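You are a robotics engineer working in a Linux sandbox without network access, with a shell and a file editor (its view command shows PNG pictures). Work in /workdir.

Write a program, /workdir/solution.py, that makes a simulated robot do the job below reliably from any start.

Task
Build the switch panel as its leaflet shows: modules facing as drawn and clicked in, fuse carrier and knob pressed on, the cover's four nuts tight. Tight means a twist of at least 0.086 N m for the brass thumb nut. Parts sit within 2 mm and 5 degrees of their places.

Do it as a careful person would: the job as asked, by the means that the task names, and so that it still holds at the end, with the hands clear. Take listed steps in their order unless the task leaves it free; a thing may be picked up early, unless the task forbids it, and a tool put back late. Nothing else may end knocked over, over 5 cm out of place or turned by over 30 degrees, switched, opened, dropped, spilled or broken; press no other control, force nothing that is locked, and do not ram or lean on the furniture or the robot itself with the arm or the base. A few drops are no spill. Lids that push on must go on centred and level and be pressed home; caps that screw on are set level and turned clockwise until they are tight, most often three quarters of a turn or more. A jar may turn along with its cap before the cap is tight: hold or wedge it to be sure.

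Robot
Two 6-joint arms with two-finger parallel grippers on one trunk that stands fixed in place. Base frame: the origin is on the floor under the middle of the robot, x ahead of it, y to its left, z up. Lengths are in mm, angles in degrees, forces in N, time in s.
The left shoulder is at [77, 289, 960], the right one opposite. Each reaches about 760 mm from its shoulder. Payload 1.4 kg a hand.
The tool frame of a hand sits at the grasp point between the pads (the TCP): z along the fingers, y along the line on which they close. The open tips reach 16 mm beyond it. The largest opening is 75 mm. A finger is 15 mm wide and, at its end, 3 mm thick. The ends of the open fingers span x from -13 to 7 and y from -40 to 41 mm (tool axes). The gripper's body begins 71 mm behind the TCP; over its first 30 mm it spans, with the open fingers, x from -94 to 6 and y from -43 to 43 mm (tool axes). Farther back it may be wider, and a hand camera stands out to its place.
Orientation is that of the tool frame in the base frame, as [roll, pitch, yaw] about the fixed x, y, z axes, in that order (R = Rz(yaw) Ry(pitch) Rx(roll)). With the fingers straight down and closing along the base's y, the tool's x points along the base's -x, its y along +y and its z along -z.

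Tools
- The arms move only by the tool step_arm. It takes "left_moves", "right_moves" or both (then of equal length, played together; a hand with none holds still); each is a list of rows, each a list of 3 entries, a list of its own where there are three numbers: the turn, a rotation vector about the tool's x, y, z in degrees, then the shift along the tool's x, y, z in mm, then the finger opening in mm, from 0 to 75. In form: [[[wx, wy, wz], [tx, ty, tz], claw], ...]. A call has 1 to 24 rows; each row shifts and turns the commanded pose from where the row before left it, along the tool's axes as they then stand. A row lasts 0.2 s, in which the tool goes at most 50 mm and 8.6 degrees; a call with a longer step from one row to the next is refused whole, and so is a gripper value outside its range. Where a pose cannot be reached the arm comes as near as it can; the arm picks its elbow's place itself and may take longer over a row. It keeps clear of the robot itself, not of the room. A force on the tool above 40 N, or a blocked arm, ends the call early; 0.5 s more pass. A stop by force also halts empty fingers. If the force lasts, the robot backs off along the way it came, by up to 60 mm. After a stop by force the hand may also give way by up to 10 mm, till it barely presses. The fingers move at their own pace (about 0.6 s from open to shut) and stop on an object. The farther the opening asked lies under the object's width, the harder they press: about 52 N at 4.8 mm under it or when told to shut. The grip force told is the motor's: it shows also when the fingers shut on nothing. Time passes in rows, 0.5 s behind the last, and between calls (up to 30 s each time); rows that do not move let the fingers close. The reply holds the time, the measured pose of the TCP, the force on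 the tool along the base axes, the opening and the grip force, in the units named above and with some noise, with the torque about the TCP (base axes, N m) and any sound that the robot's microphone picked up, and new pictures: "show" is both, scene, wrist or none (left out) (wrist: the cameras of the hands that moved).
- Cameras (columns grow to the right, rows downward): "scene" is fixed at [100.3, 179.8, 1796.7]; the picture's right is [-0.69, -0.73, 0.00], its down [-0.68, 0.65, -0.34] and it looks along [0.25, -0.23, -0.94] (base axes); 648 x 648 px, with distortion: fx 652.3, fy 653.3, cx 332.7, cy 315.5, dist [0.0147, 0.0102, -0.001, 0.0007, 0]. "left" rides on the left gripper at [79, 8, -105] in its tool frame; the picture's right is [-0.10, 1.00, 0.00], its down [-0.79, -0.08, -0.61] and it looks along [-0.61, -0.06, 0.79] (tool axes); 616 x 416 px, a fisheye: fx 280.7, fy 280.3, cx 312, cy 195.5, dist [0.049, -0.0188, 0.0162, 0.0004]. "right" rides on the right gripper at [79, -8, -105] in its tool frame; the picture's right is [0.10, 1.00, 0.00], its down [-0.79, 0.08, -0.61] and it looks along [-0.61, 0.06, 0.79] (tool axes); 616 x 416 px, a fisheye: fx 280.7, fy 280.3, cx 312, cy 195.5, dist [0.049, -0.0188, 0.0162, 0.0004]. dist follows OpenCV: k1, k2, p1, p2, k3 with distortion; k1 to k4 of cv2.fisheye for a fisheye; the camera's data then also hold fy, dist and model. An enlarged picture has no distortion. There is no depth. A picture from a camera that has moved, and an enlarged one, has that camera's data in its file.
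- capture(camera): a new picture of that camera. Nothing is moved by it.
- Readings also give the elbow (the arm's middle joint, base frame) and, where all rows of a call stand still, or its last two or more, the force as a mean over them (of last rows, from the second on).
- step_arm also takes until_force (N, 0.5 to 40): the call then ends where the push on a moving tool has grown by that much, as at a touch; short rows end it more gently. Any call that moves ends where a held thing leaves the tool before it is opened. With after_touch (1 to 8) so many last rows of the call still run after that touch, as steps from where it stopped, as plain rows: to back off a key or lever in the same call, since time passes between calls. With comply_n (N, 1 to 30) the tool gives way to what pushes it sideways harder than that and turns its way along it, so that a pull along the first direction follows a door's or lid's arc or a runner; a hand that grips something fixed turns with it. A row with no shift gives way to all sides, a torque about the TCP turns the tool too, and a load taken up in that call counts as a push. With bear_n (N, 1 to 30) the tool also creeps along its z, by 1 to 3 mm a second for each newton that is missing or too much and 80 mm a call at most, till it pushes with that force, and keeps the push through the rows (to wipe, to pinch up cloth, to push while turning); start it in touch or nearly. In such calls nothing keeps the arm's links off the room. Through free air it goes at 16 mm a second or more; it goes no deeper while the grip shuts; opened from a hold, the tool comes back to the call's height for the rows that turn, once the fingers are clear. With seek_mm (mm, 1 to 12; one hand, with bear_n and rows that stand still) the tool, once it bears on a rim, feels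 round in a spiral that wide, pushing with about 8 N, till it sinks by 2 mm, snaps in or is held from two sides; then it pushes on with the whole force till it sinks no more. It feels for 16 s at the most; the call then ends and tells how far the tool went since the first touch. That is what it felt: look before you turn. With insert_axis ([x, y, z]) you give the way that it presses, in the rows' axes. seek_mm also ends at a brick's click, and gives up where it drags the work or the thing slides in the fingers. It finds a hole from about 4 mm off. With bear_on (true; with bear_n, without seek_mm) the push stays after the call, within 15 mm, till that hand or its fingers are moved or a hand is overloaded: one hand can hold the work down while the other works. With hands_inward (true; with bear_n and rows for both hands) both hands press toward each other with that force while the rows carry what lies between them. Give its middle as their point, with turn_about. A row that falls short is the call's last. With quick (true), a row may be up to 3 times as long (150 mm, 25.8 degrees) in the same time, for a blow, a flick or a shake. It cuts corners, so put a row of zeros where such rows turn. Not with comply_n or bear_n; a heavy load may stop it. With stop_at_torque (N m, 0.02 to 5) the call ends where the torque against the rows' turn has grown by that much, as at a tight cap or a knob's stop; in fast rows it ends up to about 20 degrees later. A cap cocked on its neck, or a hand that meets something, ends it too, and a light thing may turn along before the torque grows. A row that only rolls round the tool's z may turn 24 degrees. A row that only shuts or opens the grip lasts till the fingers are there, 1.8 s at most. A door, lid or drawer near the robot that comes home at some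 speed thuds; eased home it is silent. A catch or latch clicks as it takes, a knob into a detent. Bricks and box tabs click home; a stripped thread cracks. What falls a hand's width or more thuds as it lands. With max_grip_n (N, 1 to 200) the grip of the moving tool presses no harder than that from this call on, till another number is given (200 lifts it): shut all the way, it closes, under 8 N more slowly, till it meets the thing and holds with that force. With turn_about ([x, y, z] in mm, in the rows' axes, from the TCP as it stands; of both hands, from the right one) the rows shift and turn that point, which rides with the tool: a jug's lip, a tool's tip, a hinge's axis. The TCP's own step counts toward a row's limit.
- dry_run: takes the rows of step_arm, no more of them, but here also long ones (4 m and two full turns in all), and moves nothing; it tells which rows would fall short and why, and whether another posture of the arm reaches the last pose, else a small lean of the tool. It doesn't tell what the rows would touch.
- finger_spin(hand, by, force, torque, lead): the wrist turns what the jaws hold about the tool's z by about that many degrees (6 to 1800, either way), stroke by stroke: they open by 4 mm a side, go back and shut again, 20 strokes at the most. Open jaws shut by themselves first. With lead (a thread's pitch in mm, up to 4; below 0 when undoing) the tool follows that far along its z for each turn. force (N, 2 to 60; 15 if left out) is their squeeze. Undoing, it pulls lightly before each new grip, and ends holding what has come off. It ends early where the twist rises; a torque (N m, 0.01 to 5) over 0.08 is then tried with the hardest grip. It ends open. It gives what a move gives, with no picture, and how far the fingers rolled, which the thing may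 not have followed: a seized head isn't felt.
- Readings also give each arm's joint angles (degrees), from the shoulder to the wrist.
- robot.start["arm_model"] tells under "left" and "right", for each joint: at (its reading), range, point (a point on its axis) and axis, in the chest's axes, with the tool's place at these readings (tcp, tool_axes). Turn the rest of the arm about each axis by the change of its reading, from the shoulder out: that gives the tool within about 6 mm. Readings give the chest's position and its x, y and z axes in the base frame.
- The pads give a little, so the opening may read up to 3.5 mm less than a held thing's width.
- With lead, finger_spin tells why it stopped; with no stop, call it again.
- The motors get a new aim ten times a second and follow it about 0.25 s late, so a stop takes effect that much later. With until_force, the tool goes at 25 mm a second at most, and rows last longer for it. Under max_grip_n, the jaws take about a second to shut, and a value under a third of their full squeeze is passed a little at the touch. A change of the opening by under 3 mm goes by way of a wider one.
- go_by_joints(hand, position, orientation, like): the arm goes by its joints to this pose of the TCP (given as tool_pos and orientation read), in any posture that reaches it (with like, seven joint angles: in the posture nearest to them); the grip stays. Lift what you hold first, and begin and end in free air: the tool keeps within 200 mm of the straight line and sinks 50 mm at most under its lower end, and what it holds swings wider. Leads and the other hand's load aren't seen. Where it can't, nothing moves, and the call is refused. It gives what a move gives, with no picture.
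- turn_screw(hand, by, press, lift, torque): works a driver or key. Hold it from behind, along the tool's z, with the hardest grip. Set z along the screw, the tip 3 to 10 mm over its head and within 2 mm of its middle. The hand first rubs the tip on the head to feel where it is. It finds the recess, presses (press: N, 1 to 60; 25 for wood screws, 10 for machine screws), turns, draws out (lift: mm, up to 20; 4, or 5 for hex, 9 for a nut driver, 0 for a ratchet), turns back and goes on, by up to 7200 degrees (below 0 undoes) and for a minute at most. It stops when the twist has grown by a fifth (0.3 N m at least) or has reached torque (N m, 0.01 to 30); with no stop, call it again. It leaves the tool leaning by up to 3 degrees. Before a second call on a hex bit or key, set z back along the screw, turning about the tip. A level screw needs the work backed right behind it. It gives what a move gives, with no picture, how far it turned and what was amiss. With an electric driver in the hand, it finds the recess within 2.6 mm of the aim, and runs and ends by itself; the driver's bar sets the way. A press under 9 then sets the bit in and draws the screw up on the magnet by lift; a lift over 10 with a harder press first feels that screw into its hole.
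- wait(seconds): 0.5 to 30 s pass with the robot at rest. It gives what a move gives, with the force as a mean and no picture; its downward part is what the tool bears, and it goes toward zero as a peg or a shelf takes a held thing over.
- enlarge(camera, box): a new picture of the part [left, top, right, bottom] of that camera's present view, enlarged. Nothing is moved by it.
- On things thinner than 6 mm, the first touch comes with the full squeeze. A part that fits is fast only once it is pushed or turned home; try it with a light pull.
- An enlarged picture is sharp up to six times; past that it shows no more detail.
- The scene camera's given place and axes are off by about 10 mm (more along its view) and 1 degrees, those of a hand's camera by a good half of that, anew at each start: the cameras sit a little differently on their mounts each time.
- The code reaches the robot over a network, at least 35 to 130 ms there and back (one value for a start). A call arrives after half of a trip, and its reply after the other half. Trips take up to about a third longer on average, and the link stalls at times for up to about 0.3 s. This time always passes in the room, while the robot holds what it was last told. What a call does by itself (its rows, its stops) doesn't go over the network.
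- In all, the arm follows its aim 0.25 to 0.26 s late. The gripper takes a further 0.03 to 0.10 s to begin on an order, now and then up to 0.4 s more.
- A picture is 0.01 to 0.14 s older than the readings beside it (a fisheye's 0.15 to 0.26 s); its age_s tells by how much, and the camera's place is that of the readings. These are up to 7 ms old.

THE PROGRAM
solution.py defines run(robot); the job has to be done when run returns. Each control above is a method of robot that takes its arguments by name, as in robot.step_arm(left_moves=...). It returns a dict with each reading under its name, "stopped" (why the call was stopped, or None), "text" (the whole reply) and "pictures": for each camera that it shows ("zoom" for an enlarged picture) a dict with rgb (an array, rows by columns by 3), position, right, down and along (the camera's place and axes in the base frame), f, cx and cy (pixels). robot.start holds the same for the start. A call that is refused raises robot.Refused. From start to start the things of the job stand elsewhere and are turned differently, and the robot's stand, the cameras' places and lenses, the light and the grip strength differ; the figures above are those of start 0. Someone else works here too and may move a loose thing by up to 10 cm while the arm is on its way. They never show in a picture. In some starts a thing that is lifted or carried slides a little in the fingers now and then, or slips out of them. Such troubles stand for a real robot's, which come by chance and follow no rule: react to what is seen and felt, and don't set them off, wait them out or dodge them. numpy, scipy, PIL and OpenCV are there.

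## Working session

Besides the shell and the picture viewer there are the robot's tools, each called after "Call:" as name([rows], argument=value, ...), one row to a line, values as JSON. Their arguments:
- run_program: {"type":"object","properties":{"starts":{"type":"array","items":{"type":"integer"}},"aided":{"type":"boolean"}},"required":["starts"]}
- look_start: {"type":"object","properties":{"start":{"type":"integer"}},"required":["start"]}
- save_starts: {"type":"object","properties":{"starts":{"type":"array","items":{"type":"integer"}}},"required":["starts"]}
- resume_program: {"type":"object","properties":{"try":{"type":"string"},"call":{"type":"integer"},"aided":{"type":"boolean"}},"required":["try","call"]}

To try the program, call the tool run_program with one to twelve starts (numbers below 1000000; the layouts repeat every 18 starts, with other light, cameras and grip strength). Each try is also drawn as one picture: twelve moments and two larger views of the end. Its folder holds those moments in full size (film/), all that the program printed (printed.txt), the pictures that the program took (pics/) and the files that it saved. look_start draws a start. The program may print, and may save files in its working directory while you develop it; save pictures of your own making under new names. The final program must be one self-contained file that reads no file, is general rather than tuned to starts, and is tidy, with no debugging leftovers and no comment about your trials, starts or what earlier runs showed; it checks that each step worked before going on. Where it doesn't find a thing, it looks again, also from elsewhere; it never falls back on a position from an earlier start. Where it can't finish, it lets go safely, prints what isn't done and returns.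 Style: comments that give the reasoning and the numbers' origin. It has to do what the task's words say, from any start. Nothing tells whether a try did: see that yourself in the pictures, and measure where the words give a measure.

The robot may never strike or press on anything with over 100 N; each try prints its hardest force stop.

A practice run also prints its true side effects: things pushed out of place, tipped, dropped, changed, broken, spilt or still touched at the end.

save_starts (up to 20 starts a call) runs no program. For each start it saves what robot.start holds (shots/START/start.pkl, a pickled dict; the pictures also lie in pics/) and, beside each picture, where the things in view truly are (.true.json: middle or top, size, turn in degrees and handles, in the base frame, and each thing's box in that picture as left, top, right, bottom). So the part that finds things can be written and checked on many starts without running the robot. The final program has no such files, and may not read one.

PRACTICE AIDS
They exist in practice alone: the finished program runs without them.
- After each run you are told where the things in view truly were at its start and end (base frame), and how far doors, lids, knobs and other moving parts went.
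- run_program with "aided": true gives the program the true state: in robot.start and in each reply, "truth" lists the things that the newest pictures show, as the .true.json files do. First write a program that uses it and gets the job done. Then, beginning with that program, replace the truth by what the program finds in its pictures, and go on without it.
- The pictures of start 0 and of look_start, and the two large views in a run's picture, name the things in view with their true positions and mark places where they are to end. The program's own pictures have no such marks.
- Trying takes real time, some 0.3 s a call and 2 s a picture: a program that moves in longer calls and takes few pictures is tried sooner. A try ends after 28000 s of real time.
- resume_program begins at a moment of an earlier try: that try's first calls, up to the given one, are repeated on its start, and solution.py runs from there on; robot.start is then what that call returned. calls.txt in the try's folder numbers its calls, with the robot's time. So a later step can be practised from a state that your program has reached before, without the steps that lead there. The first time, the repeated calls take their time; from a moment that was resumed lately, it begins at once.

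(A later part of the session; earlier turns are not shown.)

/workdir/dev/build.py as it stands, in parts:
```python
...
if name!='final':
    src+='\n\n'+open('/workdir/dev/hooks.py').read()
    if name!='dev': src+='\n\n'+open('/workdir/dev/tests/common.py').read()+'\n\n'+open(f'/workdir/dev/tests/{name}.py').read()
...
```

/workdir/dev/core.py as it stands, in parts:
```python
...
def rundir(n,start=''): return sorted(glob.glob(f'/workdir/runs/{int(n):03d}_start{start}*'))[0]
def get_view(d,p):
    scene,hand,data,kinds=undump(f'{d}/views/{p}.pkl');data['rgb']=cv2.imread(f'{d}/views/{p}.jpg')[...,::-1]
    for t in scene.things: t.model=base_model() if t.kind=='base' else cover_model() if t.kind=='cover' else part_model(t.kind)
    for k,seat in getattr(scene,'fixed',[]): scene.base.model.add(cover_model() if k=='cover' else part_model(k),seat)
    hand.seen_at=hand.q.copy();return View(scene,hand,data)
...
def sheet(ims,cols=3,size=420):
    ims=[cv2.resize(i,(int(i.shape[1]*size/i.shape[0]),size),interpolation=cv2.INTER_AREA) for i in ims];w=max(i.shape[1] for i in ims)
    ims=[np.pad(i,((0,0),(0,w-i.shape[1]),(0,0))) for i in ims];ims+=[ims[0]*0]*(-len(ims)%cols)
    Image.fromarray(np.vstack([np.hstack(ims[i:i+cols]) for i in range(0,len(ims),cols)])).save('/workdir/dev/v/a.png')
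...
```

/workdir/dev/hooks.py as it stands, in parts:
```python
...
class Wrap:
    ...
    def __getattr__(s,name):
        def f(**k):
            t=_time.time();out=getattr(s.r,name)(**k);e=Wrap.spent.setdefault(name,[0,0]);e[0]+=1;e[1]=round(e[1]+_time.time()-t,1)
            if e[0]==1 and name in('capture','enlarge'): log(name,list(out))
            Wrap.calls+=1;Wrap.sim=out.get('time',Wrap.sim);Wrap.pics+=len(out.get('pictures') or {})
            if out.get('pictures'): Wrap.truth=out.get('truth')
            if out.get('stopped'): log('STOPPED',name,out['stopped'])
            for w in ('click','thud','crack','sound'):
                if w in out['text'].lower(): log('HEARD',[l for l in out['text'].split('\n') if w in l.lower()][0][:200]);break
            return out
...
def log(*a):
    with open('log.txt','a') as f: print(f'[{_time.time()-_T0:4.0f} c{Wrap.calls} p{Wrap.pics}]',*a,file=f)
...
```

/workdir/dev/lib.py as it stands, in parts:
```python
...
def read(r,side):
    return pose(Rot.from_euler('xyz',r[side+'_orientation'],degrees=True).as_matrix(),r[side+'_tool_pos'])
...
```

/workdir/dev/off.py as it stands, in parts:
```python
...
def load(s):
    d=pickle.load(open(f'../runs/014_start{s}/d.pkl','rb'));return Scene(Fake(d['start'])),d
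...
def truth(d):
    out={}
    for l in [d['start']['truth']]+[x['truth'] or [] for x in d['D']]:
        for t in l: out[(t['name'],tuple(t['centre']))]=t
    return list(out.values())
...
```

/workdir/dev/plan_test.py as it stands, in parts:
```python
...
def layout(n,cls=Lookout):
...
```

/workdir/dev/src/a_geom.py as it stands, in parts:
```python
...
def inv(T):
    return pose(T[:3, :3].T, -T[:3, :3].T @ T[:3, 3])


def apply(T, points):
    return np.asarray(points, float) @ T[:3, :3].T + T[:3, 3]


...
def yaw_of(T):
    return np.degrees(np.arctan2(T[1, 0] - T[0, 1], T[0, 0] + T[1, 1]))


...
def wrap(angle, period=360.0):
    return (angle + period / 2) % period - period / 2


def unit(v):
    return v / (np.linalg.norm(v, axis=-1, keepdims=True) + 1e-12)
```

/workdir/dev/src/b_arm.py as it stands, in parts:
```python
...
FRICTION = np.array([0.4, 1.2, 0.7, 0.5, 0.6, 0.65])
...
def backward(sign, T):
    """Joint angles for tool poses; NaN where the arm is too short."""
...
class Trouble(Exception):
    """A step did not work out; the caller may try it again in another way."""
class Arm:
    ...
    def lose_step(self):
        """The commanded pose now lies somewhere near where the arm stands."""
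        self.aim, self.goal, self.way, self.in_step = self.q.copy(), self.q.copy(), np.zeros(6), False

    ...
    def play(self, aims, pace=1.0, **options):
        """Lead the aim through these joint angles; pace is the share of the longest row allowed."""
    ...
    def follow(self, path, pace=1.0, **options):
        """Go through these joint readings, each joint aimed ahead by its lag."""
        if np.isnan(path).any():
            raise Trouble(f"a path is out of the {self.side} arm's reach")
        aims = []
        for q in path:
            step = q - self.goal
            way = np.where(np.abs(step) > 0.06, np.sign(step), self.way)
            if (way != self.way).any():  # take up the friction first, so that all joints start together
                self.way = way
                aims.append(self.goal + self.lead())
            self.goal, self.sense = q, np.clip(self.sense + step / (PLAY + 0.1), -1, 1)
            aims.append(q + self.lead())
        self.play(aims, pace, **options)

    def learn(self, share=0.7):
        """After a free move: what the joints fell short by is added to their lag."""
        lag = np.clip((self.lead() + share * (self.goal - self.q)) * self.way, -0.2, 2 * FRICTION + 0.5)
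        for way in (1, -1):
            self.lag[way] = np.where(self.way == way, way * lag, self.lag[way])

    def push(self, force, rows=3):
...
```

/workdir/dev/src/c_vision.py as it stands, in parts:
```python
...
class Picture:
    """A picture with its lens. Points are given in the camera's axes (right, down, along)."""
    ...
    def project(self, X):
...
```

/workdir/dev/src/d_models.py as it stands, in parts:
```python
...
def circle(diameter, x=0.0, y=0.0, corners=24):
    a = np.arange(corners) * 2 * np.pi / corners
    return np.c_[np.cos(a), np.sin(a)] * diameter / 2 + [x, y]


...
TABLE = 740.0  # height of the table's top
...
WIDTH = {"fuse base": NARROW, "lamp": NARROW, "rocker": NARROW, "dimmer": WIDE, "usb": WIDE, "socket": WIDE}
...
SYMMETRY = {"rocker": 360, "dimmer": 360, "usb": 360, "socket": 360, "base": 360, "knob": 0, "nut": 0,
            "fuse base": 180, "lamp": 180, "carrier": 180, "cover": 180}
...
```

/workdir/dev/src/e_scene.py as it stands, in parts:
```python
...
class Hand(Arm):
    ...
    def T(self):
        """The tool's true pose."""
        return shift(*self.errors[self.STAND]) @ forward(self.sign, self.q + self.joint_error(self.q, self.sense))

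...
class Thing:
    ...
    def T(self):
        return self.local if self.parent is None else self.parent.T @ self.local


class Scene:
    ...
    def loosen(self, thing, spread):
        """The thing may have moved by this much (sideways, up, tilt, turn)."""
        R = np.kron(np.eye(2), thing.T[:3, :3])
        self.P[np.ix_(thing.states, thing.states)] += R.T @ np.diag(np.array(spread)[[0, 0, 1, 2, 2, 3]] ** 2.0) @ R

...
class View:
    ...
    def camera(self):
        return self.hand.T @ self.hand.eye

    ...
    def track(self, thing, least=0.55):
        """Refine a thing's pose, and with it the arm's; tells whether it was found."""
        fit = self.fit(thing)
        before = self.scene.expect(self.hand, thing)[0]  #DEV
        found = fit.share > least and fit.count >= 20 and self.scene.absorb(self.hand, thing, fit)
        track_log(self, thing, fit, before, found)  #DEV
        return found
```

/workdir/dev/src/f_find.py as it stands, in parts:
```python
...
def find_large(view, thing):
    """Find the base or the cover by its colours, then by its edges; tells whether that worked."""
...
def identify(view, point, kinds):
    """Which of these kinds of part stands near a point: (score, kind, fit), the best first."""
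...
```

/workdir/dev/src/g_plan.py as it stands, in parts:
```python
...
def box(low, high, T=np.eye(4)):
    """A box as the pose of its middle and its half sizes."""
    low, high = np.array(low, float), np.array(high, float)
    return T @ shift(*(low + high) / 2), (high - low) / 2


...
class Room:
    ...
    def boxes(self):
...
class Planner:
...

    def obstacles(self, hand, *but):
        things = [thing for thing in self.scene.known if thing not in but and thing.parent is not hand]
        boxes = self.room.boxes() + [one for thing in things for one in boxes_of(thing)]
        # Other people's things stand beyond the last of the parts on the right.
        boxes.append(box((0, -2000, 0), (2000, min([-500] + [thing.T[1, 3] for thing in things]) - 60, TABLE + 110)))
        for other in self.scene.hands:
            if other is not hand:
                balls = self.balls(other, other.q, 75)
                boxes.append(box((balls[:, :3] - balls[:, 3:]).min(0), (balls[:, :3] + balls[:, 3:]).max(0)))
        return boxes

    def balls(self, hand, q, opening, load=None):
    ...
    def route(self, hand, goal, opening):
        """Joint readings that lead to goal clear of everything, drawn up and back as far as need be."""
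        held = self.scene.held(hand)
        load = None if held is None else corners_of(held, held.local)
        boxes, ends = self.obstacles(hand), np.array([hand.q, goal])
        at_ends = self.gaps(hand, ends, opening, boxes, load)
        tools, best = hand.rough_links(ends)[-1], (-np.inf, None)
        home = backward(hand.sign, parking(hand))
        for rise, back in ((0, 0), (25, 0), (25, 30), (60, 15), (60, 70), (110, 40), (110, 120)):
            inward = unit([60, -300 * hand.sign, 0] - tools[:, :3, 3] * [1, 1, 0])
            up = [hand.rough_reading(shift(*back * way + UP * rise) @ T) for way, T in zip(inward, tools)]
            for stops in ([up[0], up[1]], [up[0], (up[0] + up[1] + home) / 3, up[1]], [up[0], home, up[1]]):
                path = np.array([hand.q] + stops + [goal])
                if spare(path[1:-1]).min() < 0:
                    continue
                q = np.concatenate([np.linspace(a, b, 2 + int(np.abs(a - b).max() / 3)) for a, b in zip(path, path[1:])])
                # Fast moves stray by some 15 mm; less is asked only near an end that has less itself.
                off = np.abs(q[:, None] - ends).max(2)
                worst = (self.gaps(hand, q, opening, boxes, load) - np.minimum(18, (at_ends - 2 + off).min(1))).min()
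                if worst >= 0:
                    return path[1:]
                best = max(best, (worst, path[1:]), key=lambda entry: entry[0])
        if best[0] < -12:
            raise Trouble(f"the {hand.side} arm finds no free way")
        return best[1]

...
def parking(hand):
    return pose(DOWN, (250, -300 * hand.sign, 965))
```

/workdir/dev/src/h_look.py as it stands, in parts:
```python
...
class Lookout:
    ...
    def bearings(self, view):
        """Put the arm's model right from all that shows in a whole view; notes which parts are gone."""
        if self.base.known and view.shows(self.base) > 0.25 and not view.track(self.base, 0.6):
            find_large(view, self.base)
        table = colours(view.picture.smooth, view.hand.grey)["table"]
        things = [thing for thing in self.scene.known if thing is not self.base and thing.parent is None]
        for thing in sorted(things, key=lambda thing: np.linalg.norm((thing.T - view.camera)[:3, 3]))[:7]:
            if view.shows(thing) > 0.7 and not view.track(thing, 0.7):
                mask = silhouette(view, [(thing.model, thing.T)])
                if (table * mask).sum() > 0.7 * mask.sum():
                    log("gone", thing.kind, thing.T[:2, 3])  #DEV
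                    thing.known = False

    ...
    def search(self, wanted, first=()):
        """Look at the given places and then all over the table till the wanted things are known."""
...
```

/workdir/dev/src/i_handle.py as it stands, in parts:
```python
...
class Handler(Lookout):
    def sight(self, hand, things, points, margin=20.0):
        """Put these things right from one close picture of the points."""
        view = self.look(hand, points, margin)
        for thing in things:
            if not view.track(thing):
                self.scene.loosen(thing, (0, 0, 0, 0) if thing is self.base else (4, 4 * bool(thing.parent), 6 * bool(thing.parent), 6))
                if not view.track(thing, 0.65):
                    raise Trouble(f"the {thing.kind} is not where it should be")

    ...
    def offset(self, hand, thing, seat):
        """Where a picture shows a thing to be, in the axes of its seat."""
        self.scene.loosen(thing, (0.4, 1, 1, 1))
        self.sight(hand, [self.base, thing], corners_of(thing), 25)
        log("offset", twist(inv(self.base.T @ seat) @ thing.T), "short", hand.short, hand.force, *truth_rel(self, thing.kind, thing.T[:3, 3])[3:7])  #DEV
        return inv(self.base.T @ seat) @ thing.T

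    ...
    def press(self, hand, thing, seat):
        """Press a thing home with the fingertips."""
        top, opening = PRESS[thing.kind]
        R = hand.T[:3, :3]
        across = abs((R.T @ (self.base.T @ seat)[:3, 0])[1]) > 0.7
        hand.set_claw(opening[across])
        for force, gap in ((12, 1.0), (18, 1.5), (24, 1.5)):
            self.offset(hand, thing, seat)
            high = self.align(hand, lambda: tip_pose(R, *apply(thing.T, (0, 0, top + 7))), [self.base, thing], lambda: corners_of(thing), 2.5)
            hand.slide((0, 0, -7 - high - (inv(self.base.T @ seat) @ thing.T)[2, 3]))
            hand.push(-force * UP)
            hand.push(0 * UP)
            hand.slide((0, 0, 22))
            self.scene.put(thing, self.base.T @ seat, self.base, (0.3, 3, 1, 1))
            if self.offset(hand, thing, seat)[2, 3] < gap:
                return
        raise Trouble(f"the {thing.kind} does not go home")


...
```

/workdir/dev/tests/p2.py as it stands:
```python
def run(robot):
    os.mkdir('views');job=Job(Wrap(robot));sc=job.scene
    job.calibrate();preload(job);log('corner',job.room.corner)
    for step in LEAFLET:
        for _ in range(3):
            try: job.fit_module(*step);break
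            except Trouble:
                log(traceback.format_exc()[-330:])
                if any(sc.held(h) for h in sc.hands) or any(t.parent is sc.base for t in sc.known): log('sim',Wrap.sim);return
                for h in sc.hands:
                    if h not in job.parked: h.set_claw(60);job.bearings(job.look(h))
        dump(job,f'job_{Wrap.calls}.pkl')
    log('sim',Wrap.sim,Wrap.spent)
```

View /workdir/dev/v/a.png

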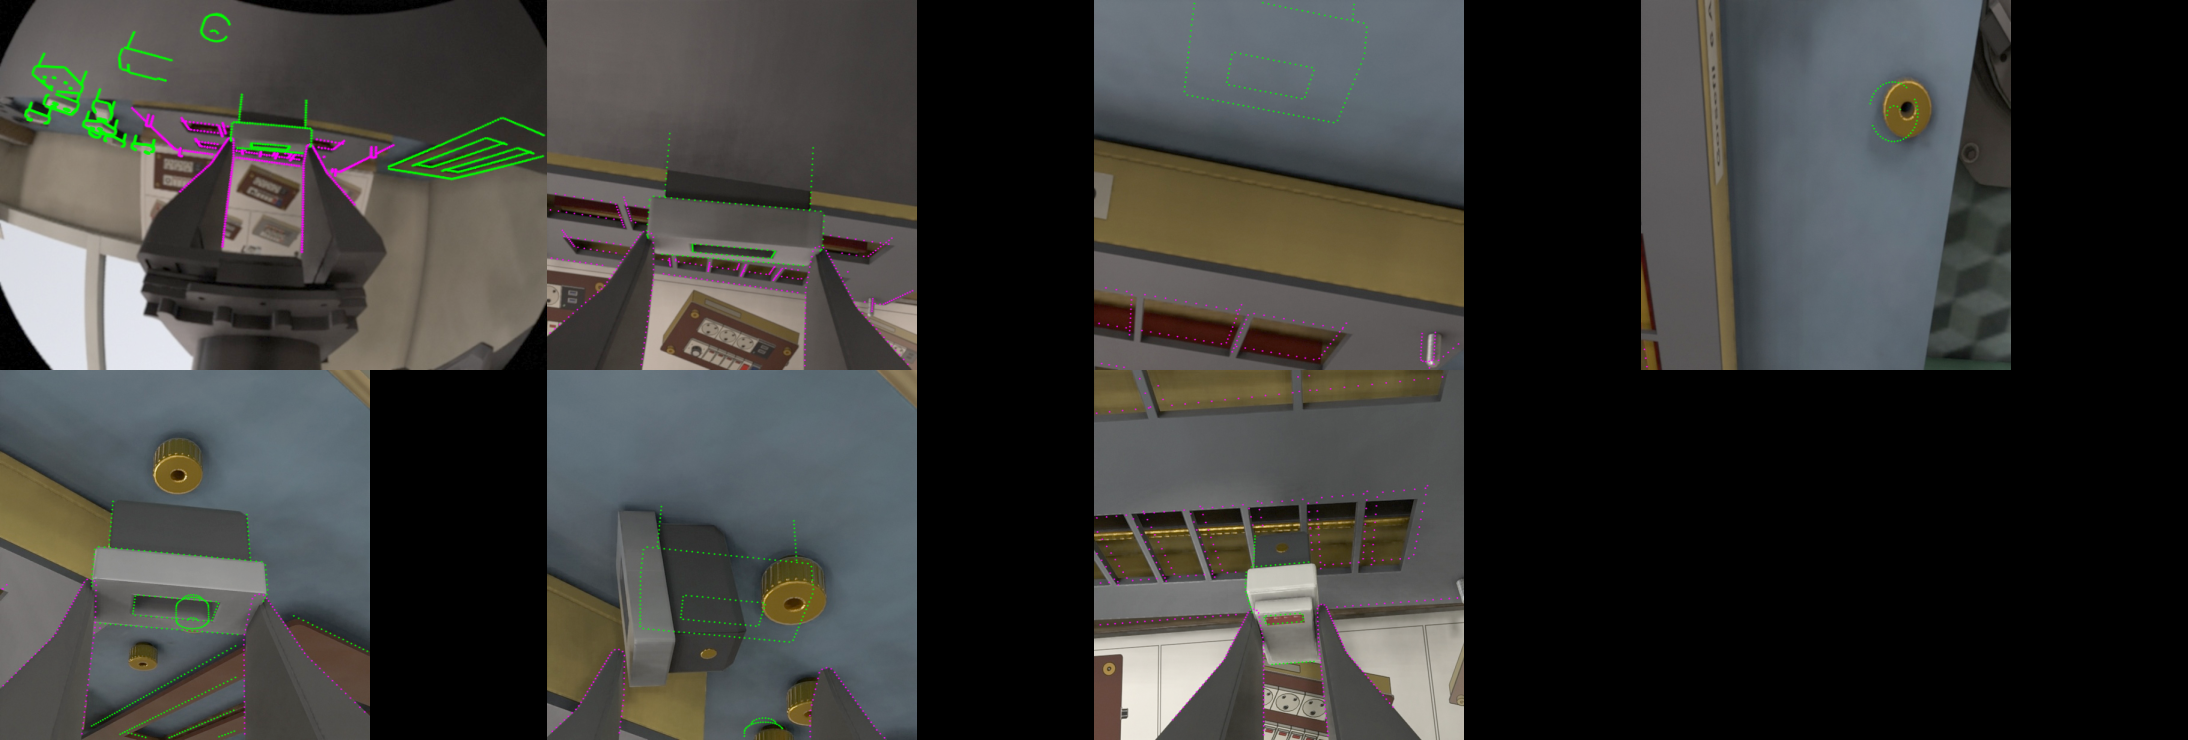

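```bash
cd /workdir/dev; ls ../runs/018_start19/film; grep -E "^p12[5-9] " ../runs/018_start22/track.txt | grep -E "base" | cut -c1-120; python3 - <<'E'
from core import *
a=rundir(18,19)
for p in (13,14,15,16,17,18,19,21,23):
    v=get_view(a,p);h=v.hand;print(p,h.side,'tcp',h.T[:3,3],'cam',v.camera[:3,3],'q',h.q,'q-aim',h.q-h.aim)
E
sed -n 1,200p ../runs/018_start19/calls.txt | sed -n 44,62p | tr '\n' ';'
```

```text
00_0s.png
01_19s.png
02_39s.png
03_56s.png
04_74s.png
05_95s.png
06_117s.png
07_142s.png
08_167s.png
09_198s.png
10_234s.png
11_264s.png
p128 left wide base 0 0.95 426 chi 33.9 [ 3.38 12.04  2.8   0.44 -0.38 -1.44]
p129 left zoom base 0 0.92 212 chi 37.5 [ 2.87  1.1  -1.27 -0.74  0.21 -2.3 ]
p129 left zoom base 0 0.92 212 chi 37.5 [ 2.87  1.1  -1.27 -0.74  0.21 -2.3 ]
13 right tcp [ 576.49 -179.34  801.57] cam [ 545.14 -310.32  825.75] q [  4.59  55.42  69.02  37.41  47.7  -62.1 ] q-aim [-0.43  1.71  1.27 -0.7  -0.63 -0.41]
14 right tcp [267.12  89.39 846.49] cam [133.43  84.89 875.52] q [ 72.6   34.58  94.37  36.89 130.7   66.6 ] q-aim [-4.27 -3.71  1.93  3.01 -3.55 -4.7 ]
15 right tcp [266.15  90.75 845.49] cam [132.22  85.92 873.43] q [ 72.61  34.6   94.31  36.91 130.7   66.6 ] q-aim [-4.26 -3.68  1.88  3.04 -3.56 -4.7 ]
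16 right tcp [280.03 101.7  892.85] cam [146.22  96.64 921.3 ] q [ 71.27  33.98  84.    46.81 130.21  64.7 ] q-aim [-2.   -5.9  -8.96 19.89 -2.69 -1.97]
17 right tcp [280.05 102.1  893.77] cam [146.23  96.8  922.14] q [ 71.29  33.91  83.93  46.82 130.2   64.6 ] q-aim [-1.99 -5.97 -9.04 19.89 -2.7  -2.07]
18 right tcp [294.13  85.89 923.95] cam [ 302.72   -3.06 1027.65] q [ 59.99  54.48  36.9   85.91  84.2  -29.  ] q-aim [ -1.3    1.44 -23.87  26.1    0.23  -1.07]
19 right tcp [293.88  86.23 924.38] cam [ 302.2    -2.77 1028.07] q [ 60.07  54.43  36.89  85.87  84.31 -28.91] q-aim [ -1.22   1.39 -23.87  26.06   0.34  -0.97]
21 right tcp [291.18  80.75 928.53] cam [ 303.34   -6.14 1033.64] q [ 59.96  54.5   35.9   87.4   83.98 -29.29] q-aim [ 10.6   24.89 -60.29  39.23  -5.58 -13.95]
23 right tcp [289.11  82.42 926.77] cam [ 303.92   -4.29 1031.71] q [ 60.38  54.59  36.51  87.52  83.31 -30.4 ] q-aim [ 11.    24.94 -59.69  39.28  -6.21 -15.01]
44 77.2 s step_arm;45 78.2 s wait;46 78.3 s enlarge;47 84.1 s step_arm;48 85.5 s step_arm;49 86.5 s wait;50 86.6 s capture;51 88.5 s wait;52 88.5 s enlarge;53 89.4 s step_arm;54 91.2 s step_arm;55 93.9 s step_arm;56 94.7 s step_arm;57 95.8 s step_arm;58 98.2 s step_arm;59 99.3 s wait;60 99.3 s enlarge;61 101.3 s step_arm;62 102.4 s wait;
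```

View /workdir/runs/018_start19/film.png

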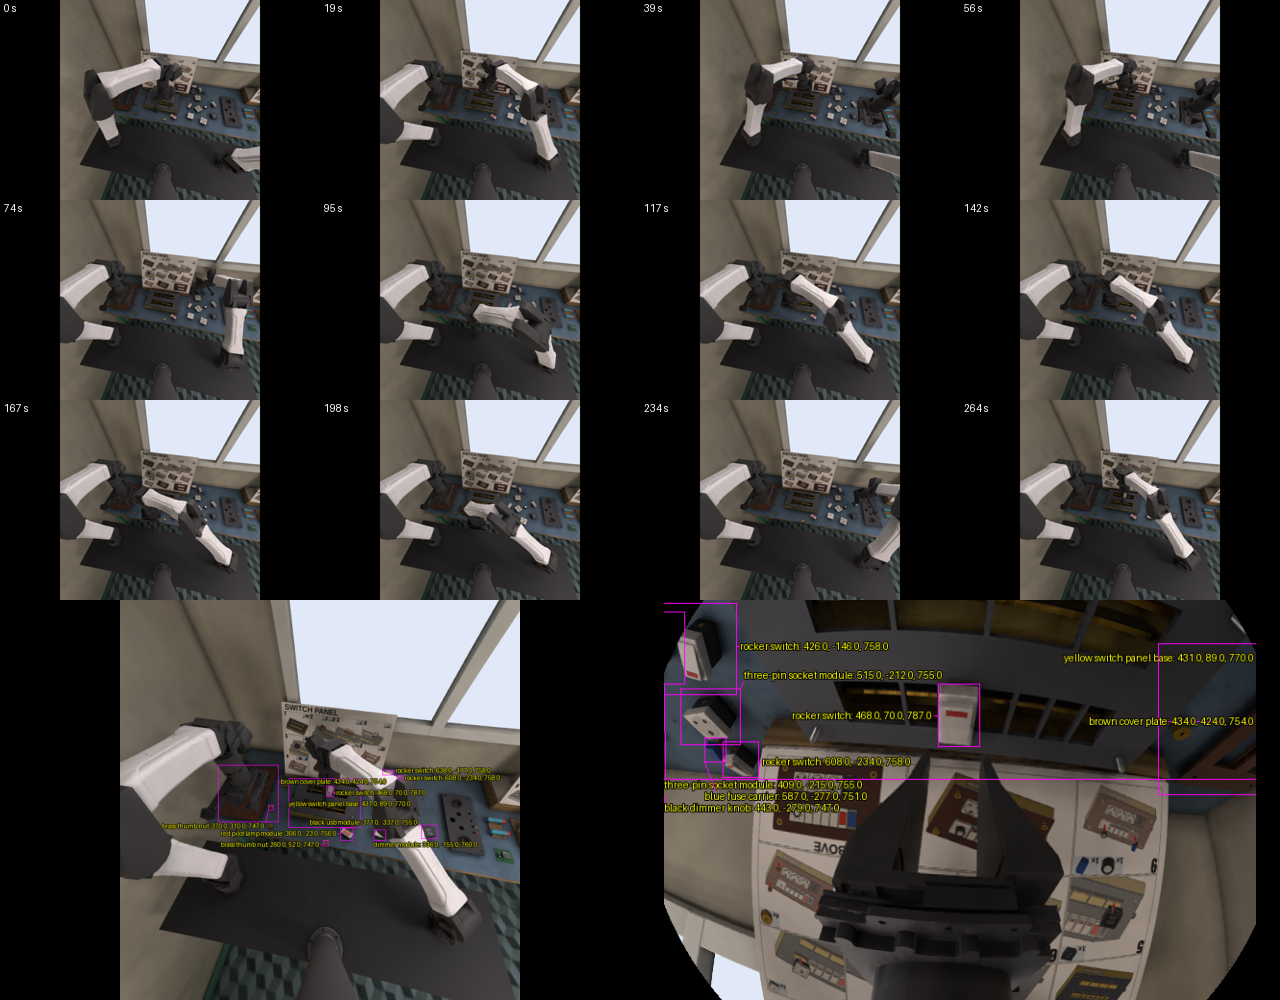

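```bash
cd /workdir/dev; python3 - <<'E'
from core import *
a=rundir(18,19)
def rays(v,cols):
    im=v.picture.smooth;out=[]
    return im
v=get_view(a,14);im=v.picture.rgb
# march down some columns from the top to the first strong change
def ray(pic,uv):
    from scipy.optimize import least_squares
    r=least_squares(lambda d:pic.project(np.r_[d,1])-uv,[0,0]).x;return unit(np.r_[r,1])
for p in (14,):
    v=get_view(a,p);s=v.picture.smooth
    for u in (180,230,380,430,480):
        col=s[60:200,u];d=np.linalg.norm(col[2:]-col[:-2],axis=1);k=60+1+np.argmax(d>14)
        r=v.camera[:3,:3]@ray(v.picture,np.array([u,k]));print(p,u,k,v.camera[:3,3],'dz/dx',r[2]/r[0])
ims=[]
for n in (1,0,4):
    st=pickle.load(open(f'../shots/{n}/start.pkl','rb'));d=st['pictures']['scene'];pic=Picture(d);im=(255*(pic.rgb/255.)**.6).astype(np.uint8).copy()
    for z,col in ((860,(255,255,0)),):
      for x0,x1,y in ((-100,160,480),):
        c=np.array([(x0,-y,z),(x1,-y,z),(x1,y,z),(x0,y,z),(x0,-y,z)])
        for A,B in zip(c,c[1:]):
            for u in pic.project(apply(inv(pic.told),np.linspace(A,B,80))): cv2.circle(im,(int(u[0]),int(u[1])),1,col,-1)
    ims.append(im);print(pic.told[:3,3])
sheet(ims,3,480)
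E
```

```text
14 180 118 [133.43  84.89 875.52] dz/dx -0.4213428200285546
14 230 123 [133.43  84.89 875.52] dz/dx -0.4196162484644744
14 380 139 [133.43  84.89 875.52] dz/dx -0.4401476082151374
14 430 148 [133.43  84.89 875.52] dz/dx -0.4423069798849906
14 480 171 [133.43  84.89 875.52] dz/dx -0.38503247670418234
[ -391.8 -1028.7  1172.9]
[ 100.3  179.8 1796.7]
[  93.1 -920.7 1092.7]
```

View /workdir/dev/v/a.png

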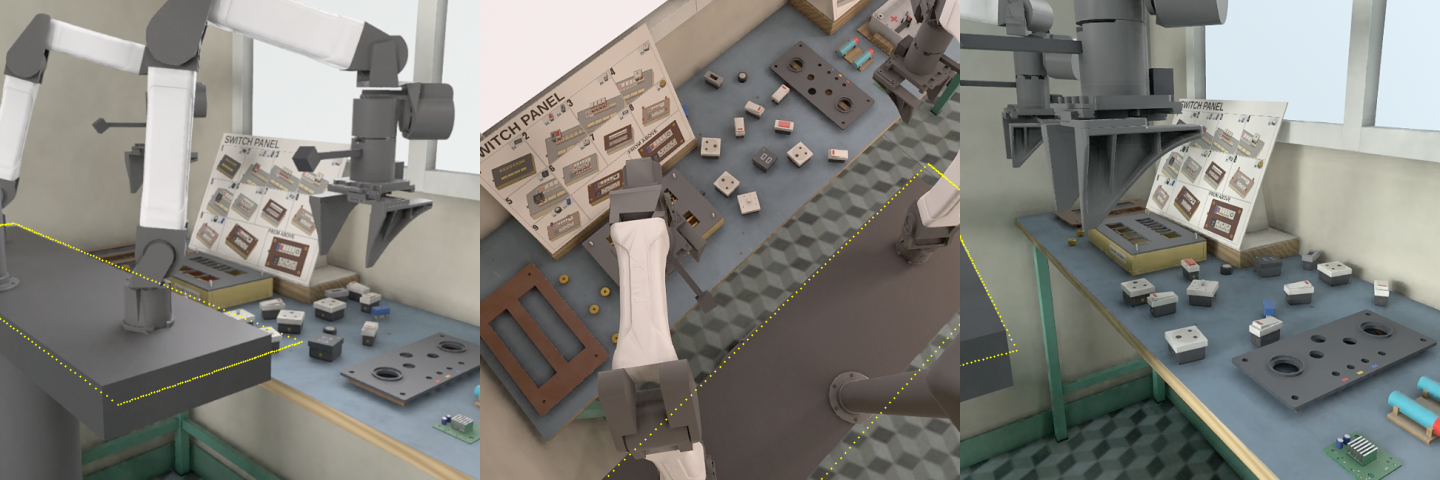

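```bash
cd /workdir/dev; python3 - <<'E'
s=open('src/g_plan.py').read()
s=s.replace('''        for other in self.scene.hands:
            if other is not hand:
                balls = self.balls(other, other.q, 75)
                boxes.append(box((balls[:, :3] - balls[:, 3:]).min(0), (balls[:, :3] + balls[:, 3:]).max(0)))
        return boxes
''','''        # The robot keeps some 20 mm from the plate that its arms stand on, and from their feet.
        boxes += [box((-200, -520, 790), (182, 520, 888))] + [box((-50, y - 70, 800), (140, y + 70, 1030)) for y in (-300, 300)]
        for other in self.scene.hands:
            if other is not hand:
                balls = self.balls(other, backward(other.sign, parking(other)) if parked else other.q, 75)
                boxes.append(box((balls[:, :3] - balls[:, 3:]).min(0), (balls[:, :3] + balls[:, 3:]).max(0)))
        return boxes
''').replace("def obstacles(self, hand, *but):","def obstacles(self, hand, but=None, parked=True):").replace("if thing not in but and thing.parent is not hand]","if thing is not but and thing.parent is not hand]")
s=s.replace("boxes, ends = self.obstacles(hand), np.array","boxes, ends = self.obstacles(hand, parked=False), np.array")
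open('src/g_plan.py','w').write(s)
s=open('src/b_arm.py').read()
s=s.replace('''        self.play(aims, pace, **options)

    def learn''','''        self.play(aims, pace, **options)
        # The robot does not follow toward its own body or past its reach, and forgets that part of the way.
        if (np.abs(self.q - self.goal) > FRICTION + 2.5).any() and self.free:
            log("OUT OF STEP", self.q - self.goal, self.reply["text"][:300])  #DEV
            self.lose_step()
            raise Trouble(f"the {self.side} arm fell short")

    def learn''').replace(" and self.free:",":")
open('src/b_arm.py','w').write(s)
s=open('src/h_look.py').read()
s=s.replace('''            find_large(view, self.base)
        table =''','''            self.scene.loosen(self.base, (20, 0, 0, 5))  # it stands loose on the table
            if not view.track(self.base, 0.7):
                find_large(view, self.base)
        table =''')
open('src/h_look.py','w').write(s)
s=open('src/i_handle.py').read()
s=s.replace("(0, 0, 0, 0) if thing is self.base else (4, 4 * bool(thing.parent), 6 * bool(thing.parent), 6))","(4, 4, 6, 6) if thing.parent else (4, 0, 0, 3))")
s=s.replace("opening[across]","opening[int(across)]")
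s=s.replace('''        self.scene.loosen(thing, (0.4, 1, 1, 1))
''','''        self.scene.loosen(thing, (0.4, 1, 1, 1))
        self.scene.loosen(self.base, (0.5, 0, 0, 0.2))
''')
open('src/i_handle.py','w').write(s)
s=open('hooks.py').read()
s=s.replace("            for w in ('click'","            if 'short' in out['text'] or 'reach' in out['text']: log('TEXT',out['text'][:260].replace('\\n',' | '))\n            for w in ('click'")
open('hooks.py','w').write(s)
s=open('tests/p2.py').read()
s=s.replace("log('corner',job.room.corner)","job.search([t for t in sc.things if t.kind=='nut']);log('corner',job.room.corner)")
open('tests/p2.py','w').write(s)
E
cat > ident_test.py <<'E'
# identify on all zoom views of a run (views whose centre is near a true thing)
from plan_test import *
KINDS=list(WIDTH)+['knob','carrier','nut']
for a in sys.argv[1:]:
    n,st=a.split('_');d=rundir(n,st);truth=layout(int(st)%18).scene
    L=[l for l in open(d+'/log.txt') if ' ident ' in l]
    for l in L:
        p=int(re.search(r' p(\d+)\]',l).group(1));xy=np.array(re.search(r'ident \[([^\]]*)\]',l).group(1).split(),float)
        v=get_view(d,p);pt=np.r_[xy,TABLE+15];t=min(truth.known,key=lambda t:np.linalg.norm(t.T[:2,3]-xy));dist=np.linalg.norm(t.T[:2,3]-xy)
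        if dist>25 and (xy[1]<-500 or p>110): continue
        t0=time.time();r=identify(v,pt,KINDS);tk=t.kind if dist<25 else 'none'
        right=[x for x in r if x[1]==tk]
        print(a,p,xy,tk,'|',[(k,round(float(s),2)) for s,k,_ in r[:3]],'dyaw',round(wrap(yaw_of(v.camera@r[0][2].T)-yaw_of(t.T),SYMMETRY[t.kind] or 1)),right[0][2].why if right else r[0][2].why,'slant',round(np.degrees(np.arccos(unit(v.camera[:3,3]-pt)[2]))),round(time.time()-t0,1),flush=True)
E
OMP_NUM_THREADS=1 nohup python3 ident_test.py 15_19 15_22 > /tmp/ident.txt 2>&1 &
python3 build.py p2
```

```text
p2 1790 lines
```

Call:
run_program(starts=[27,19,22], aided=true)

```text
start 27: the program ran to its end; ended at 814 s after 583 calls; force stops 0; side effects: none; picture: runs/019_start27/film.png
truly, at the start (base frame, mm): yellow switch panel base middle [383.0, -6.0, 770.0], turned -87.0 degrees; brown cover plate middle [403.0, 315.0, 754.0], turned -5.0 degrees; grey fuse base middle [548.0, -478.0, 755.0], turned -81.0 degrees; red pilot lamp module middle [364.0, -196.0, 756.0], turned -82.0 degrees; rocker switch middle [367.0, -284.0, 758.0], turned 95.0 degrees; rocker switch middle [457.0, -347.0, 758.0], turned 101.0 degrees; rocker switch middle [568.0, -387.0, 758.0], turned 120.0 degrees; rocker switch middle [442.0, -200.0, 758.0], turned -68.0 degrees; dimmer module middle [490.0, -413.0, 760.0], turned -43.0 degrees; black usb module middle [277.0, -293.0, 755.0], turned -107.0 degrees; three-pin socket module middle [441.0, -286.0, 755.0], turned -59.0 degrees; three-pin socket module middle [348.0, -406.0, 755.0], turned -122.0 degrees; three-pin socket module middle [553.0, -289.0, 755.0], turned 10.0 degrees; blue fuse carrier middle [243.0, -171.0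, 751.0], turned 144.0 degrees; black dimmer knob middle [287.0, -446.0, 747.0], turned -9.0 degrees; brass thumb nut middle [259.0, 76.0, 747.0], turned -16.0 degrees
truly, at the end (base frame, mm): yellow switch panel base middle [383.0, -6.0, 770.0], turned -87.0 degrees; brown cover plate middle [403.0, 315.0, 754.0], turned -5.0 degrees; grey fuse base middle [548.0, -478.0, 755.0], turned -81.0 degrees; red pilot lamp module middle [418.0, 44.0, 784.0], turned -87.0 degrees; rocker switch middle [420.0, 0.0, 786.0], turned -88.0 degrees; rocker switch middle [419.0, 22.0, 786.0], turned -88.0 degrees; rocker switch middle [568.0, -387.0, 758.0], turned 120.0 degrees; rocker switch middle [421.0, -23.0, 786.0], turned -88.0 degrees; dimmer module middle [423.0, -79.0, 788.0], turned -88.0 degrees; black usb module middle [344.0, 52.0, 783.0], turned -88.0 degrees; three-pin socket module middle [348.0, -38.0, 783.0], turned -88.0 degrees; three-pin socket module middle [346.0, 7.0, 783.0], turned -87.0 degrees; three-pin socket module middle [553.0, -289.0, 755.0], turned 10.0 degrees; blue fuse carrier middle [243.0, -171.0, 751.0], turned 144.0 degrees; black dimmer knob middle [287.0, -446.0, 747.0], turned -9.0 degrees; brass thumb nut middle [259.0, 76.0, 747.0], turned -16.0 degrees

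start 19: the program ran to its end; ended at 1183 s after 808 calls; force stops 0; side effects: none; picture: runs/019_start19/film.png
truly, at the start (base frame, mm): yellow switch panel base middle [431.0, 89.0, 770.0], turned -91.0 degrees; brown cover plate middle [434.0, 424.0, 754.0], turned 1.0 degrees; grey fuse base middle [582.0, -168.0, 755.0], turned -105.0 degrees; red pilot lamp module middle [306.0, -23.0, 756.0], turned 155.0 degrees; rocker switch middle [475.0, -343.0, 758.0], turned -60.0 degrees; rocker switch middle [426.0, -146.0, 758.0], turned 64.0 degrees; rocker switch middle [638.0, -177.0, 758.0], turned -180.0 degrees; rocker switch middle [608.0, -234.0, 758.0], turned -82.0 degrees; dimmer module middle [336.0, -155.0, 760.0], turned 82.0 degrees; black usb module middle [371.0, -337.0, 755.0], turned -72.0 degrees; three-pin socket module middle [312.0, -252.0, 755.0], turned 72.0 degrees; three-pin socket module middle [409.0, -215.0, 755.0], turned -52.0 degrees; three-pin socket module middle [515.0, -212.0, 755.0], turned -87.0 degrees; blue fuse carrier middle [587.0, -277.0, 751.0], turned -109.0 degrees; black dimmer knob middle [443.0, -279.0, 747.0], turned 177.0 degrees; brass thumb nut middle [275.0, 40.0, 747.0], turned -34.0 degrees
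truly, at the end (base frame, mm): yellow switch panel base middle [431.0, 89.0, 770.0], turned -91.0 degrees; brown cover plate middle [434.0, 424.0, 754.0], turned 1.0 degrees; grey fuse base middle [470.0, 160.0, 783.0], turned -91.0 degrees; red pilot lamp module middle [469.0, 138.0, 784.0], turned -91.0 degrees; rocker switch middle [469.0, 115.0, 786.0], turned -91.0 degrees; rocker switch middle [468.0, 70.0, 786.0], turned -91.0 degrees; rocker switch middle [638.0, -177.0, 758.0], turned -180.0 degrees; rocker switch middle [469.0, 93.0, 786.0], turned -92.0 degrees; dimmer module middle [467.0, 14.0, 788.0], turned -91.0 degrees; black usb module middle [396.0, 151.0, 783.0], turned -91.0 degrees; three-pin socket module middle [393.0, 16.0, 783.0], turned -92.0 degrees; three-pin socket module middle [394.0, 61.0, 783.0], turned -91.0 degrees; three-pin socket module middle [395.0, 106.0, 783.0], turned -91.0 degrees; blue fuse carrier middle [587.0, -277.0, 751.0], turned -109.0 degrees; black dimmer knob middle [443.0, -279.0, 747.0], turned 177.0 degrees; brass thumb nut middle [275.0, 40.0, 747.0], turned -34.0 degrees

start 22: the program ran to its end; ended at 462 s after 307 calls; force stops 0; side effects: none; picture: runs/019_start22/film.png
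truly, at the start (base frame, mm): yellow switch panel base middle [529.0, 35.0, 770.0], turned -92.0 degrees; brown cover plate middle [582.0, 362.0, 754.0], turned 2.0 degrees; grey fuse base middle [761.0, -255.0, 755.0], turned -64.0 degrees; red pilot lamp module middle [533.0, -167.0, 756.0], turned 169.0 degrees; rocker switch middle [498.0, -436.0, 758.0], turned -86.0 degrees; rocker switch middle [743.0, -438.0, 758.0], turned -50.0 degrees; rocker switch middle [419.0, -274.0, 758.0], turned -95.0 degrees; rocker switch middle [628.0, -363.0, 758.0], turned 68.0 degrees; dimmer module middle [496.0, -272.0, 760.0], turned 44.0 degrees; black usb module middle [668.0, -233.0, 755.0], turned 72.0 degrees; three-pin socket module middle [406.0, -208.0, 755.0], turned -2.0 degrees; three-pin socket module middle [386.0, -404.0, 755.0], turned 81.0 degrees; three-pin socket module middle [744.0, -332.0, 755.0], turned -102.0 degrees; blue fuse carrier middle [553.0, -376.0, 751.0], turned -36.0 degrees; black dimmer knob middle [604.0, -186.0, 747.0], turned -137.0 degrees; brass thumb nut middle [487.0, 230.0, 747.0], turned 160.0 degrees
truly, at the end (base frame, mm): yellow switch panel base middle [529.0, 35.0, 770.0], turned -92.0 degrees; brown cover plate middle [582.0, 362.0, 754.0], turned 2.0 degrees; grey fuse base middle [567.0, 105.0, 783.0], turned -91.0 degrees; red pilot lamp module middle [567.0, 83.0, 786.0], turned -92.0 degrees; rocker switch middle [498.0, -436.0, 758.0], turned -86.0 degrees; rocker switch middle [743.0, -438.0, 758.0], turned -50.0 degrees; rocker switch middle [419.0, -274.0, 758.0], turned -95.0 degrees; rocker switch middle [628.0, -363.0, 758.0], turned 68.0 degrees; dimmer module middle [496.0, -272.0, 760.0], turned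 44.0 degrees; black usb module middle [668.0, -233.0, 755.0], turned 72.0 degrees; three-pin socket module middle [406.0, -208.0, 755.0], turned -2.0 degrees; three-pin socket module middle [386.0, -404.0, 755.0], turned 81.0 degrees; three-pin socket module middle [744.0, -332.0, 755.0], turned -102.0 degrees; blue fuse carrier middle [553.0, -376.0, 751.0], turned -36.0 degrees; black dimmer knob middle [604.0, -186.0, 747.0], turned -137.0 degrees; brass thumb nut middle [487.0, 230.0, 747.0], turned 160.0 degrees
```

```bash
cd /workdir; for s in 27 19 22; do echo == $s; dev/lg 19_$s "align|shut|held|offset|ident|gauge" | uniq -f1 | head -40; done; echo; dev/lg 19_22 | tail -16
```

```text
== 27
61 corner [210. 435.]
61 PLAN fuse base right 0.9 lean 20 skew 0 [554.76 -477.66] 
68 93, in pick
Trouble: the right hand does not come to rest where it should
69 PLAN fuse base right 0.9 lean 20 skew 0 [556.56 -478.07] 
70 STOPPED step_arm stopped in row 4 (right hand): the arm was blocked; the commanded pose is now the measured one
70 elf.play(aims, pace, **options)
Trouble: the right arm was stopped: stopped in row 4 (right hand): the arm was blocked; the commanded pose is now the measured one
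71 PLAN fuse base right 0.9 lean 20 skew 0 [555.95 -478.32] 
72 STOPPED step_arm stopped in row 4 (right hand): the arm was blocked; the commanded pose is now the measured one
72 elf.play(aims, pace, **options)
Trouble: the right arm was stopped: stopped in row 4 (right hand): the arm was blocked; the commanded pose is now the measured one
73 PLAN lamp right 0.8 lean 15 skew 0 [373.8 -197.91] 
84 PLAN rocker right 0.8 lean 15 skew 0 [465.09 -348.95] 
94 PLAN rocker right 0.8 lean 15 skew 0 [377.19 -286.11] 
105 PLAN rocker right 0.8 lean 10 skew 0 [451.75 -201.66] 
115 PLAN rocker right 3.6 lean 35 skew 0 [574.93 -388.74] 
116 STOPPED step_arm stopped in row 6 (right hand): the arm was blocked (forearm on something outside); the commanded pose is now the measured one
116 
Trouble: the right arm was stopped: stopped in row 6 (right hand): the arm was blocked (forearm on something outside); the commanded pose is now the measured one
117 PLAN rocker right 3.8 lean 35 skew 0 [575.71 -388.34] 
118 STOPPED step_arm stopped in row 4 (right hand): the arm was blocked (forearm on something outside); the commanded pose is now the measured one
118 
Trouble: the right arm was stopped: stopped in row 4 (right hand): the arm was blocked (forearm on something outside); the commanded pose is now the measured one
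119 PLAN rocker right 3.8 lean 35 skew 0 [575.92 -388.48] 
119 OUT OF STEP [0.12 -0. 0.15 3.28 -0.35 -0.47] time: 552.1
left_tool_pos: [245.3, 303.0, 966.5]
left_orientation: [179.6, 0.0, -180.0]
left_wrist_force: [-0.3, 0.4, -0.4]
left_moment: [0.0, -0.03, -0.01]
left_grip_width: 75.1
left_grasp_force: 0.1
left_joint angles: [-0.5, -9.3, 0.0, 116.2, 73.0, 90.4, -0.5]
left_elbow: [37.4, 300.5, 1220.6]
rig
119 ^^^^^^^^^^^^^^^^^^^^^^^^^^
Trouble: the right arm fell short
120 PLAN dimmer right 0.2 lean 10 skew 0 [498.51 -414.65] 
130 PLAN usb right 0.4 lean 10 skew 0 [286.02 -293.22] 
140 PLAN socket right 0.2 lean 10 skew 0 [358.29 -406.88] 
== 19
74 corner [250. 535.]
74 PLAN fuse base right 1.6 lean 40 skew 0 [583.47 -169.85] [290. 115.]
80 PLAN fuse base left 0.2 lean 5 skew 0 [291.01 114.58] 
93 PLAN lamp left 0.3 lean 10 skew 0 [307.41 -27.12] 
107 PLAN rocker right 0.0 lean 0 skew 0 [474.74 -342.36] [290. -35.]
113 PLAN rocker left 0.4 lean 10 skew 0 [291.08 -35.62] 
123 PLAN rocker right 3.1 lean 30 skew 0 [609.47 -235.85] 
133 PLAN rocker right 0.0 lean 0 skew 0 [427.81 -149.16] [290. -95.]
139 PLAN rocker left 0.6 lean 10 skew 0 [290.12 -95.6 ] 
149 PLAN rocker right 4.7 lean 50 skew -30 [639.47 -178.85] [455. -125.]
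150 STOPPED step_arm stopped in row 4 (right hand): the arm was blocked (forearm on something outside); the commanded pose is now the measured one
150 
Trouble: the right arm was stopped: stopped in row 4 (right hand): the arm was blocked (forearm on something outside); the commanded pose is now the measured one
151 PLAN rocker right 4.7 lean 50 skew -30 [637.95 -179.24] [455. -125.]
152 STOPPED step_arm stopped in row 4 (right hand): the arm was blocked (forearm on something outside); the commanded pose is now the measured one
152 
Trouble: the right arm was stopped: stopped in row 4 (right hand): the arm was blocked (forearm on something outside); the commanded pose is now the measured one
153 PLAN rocker right 4.7 lean 50 skew -30 [637.5 -179.9] [455. -125.]
154 STOPPED step_arm stopped in row 4 (right hand): the arm was blocked (forearm on something outside); the commanded pose is now the measured one
154 
Trouble: the right arm was stopped: stopped in row 4 (right hand): the arm was blocked (forearm on something outside); the commanded pose is now the measured one
155 PLAN dimmer right 0.0 lean 0 skew 0 [338.45 -156.92] [290. -95.]
156 ~~~~~~~~~^^^^^^
Trouble: the dimmer is not where it should be
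157 gone dimmer [338.44 -156.92]
163 PLAN dimmer right 0.0 lean 5 skew 0 [400.93 -141.42] [290. -95.]
169 PLAN dimmer left 0.5 lean 15 skew 0 [289.21 -95.9 ] 
180 PLAN usb right 2.7 lean 35 skew 0 [372.79 -335.59] 
191 PLAN socket right 0.9 lean 20 skew 0 [515.24 -213.9 ] 
202 PLAN socket right 0.6 lean 15 skew 0 [410.45 -216.74] 
212 PLAN socket right 2.0 lean 5 skew 15 [314.71 -252.77] 
== 22
28 corner [345. 500.]
28 PLAN fuse base right 4.1 lean 55 skew -15 [752.83 -250.48] [395. -125.]
39 PLAN fuse base left 0.9 lean 20 skew 0 [394.86 -124.53] 
56 PLAN lamp right 0.1 lean 10 skew 0 [525.24 -163.58] [395. -125.]
63 PLAN lamp left 0.9 lean 20 skew 0 [395.76 -124.85] 
83 un
Trouble: the lamp does not go home
83 sim 461.8

71 align [1.31 0.22 4.74] [-0.19 -0.47 0.01] short [1.37 0.12 4.31]
72 align [1.33 0.09 1.65] [-0.15 -0.22 -0.05] short [1.44 -0.06 1.98]
73 offset [0.04 0.51 12.03 -0.05 0.05 0.49] short [0.13 -0.22 3.06] [2.5 0.6 4.5] tilt 1 foot 40.0
74 offset [0.2 -0.75 13.32 -4.44 -0.69 0.1 ] short [-0.32 -0.74 5.22] [-1.9 0.8 -0.4] tilt 4 foot 39.0
75 align [0.37 -0.17 1.16] [0.05 0.1 -0.22] short [0.41 -0.43 -0.8 ]
76 offset [0.03 -0.04 3.14 4.11 -0.02 -0.01] short [-2.69 -0.91 1.93] [-1.6 0.8 -0.3] tilt 6 foot 28.0
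77 offset [-0.01 0.14 3.04 4.53 0.05 0.05] short [-2.5 -1. 2.22] [-1.3 0.6 -2.3] tilt 6 foot 28.0
78 align [0.1 0.67 0.53] [-0.04 0.16 -0.16] short [-0.66 0.38 -1.15]
79 offset [0.06 -0.05 2.91 3.89 -0.28 -0.02] short [-1.3 0.29 2.7 ] [-2.1 0.8 -1.6] tilt 5 foot 28.0
80 offset [0.05 0.13 2.85 4.32 -0.26 0.09] short [-1.09 0.09 3. ] [-1.1 2. -1.3] tilt 5 foot 28.0
81 align [-0.31 0.7 3.33] [-0.18 -0.2 0.09] short [-0.53 0.68 1.52]
82 align [-0.24 -0.59 2.26] [-0.25 -0.3 -0.14] short [-0.35 -0.57 1.93]
83 offset [-0. 0.17 2.55 3.44 0.08 0.02] short [-1.29 -0.54 0.53] [0.4 -0.7 -1.6] tilt 4 foot 28.0
83 un
Trouble: the lamp does not go home
83 sim 461.8
```

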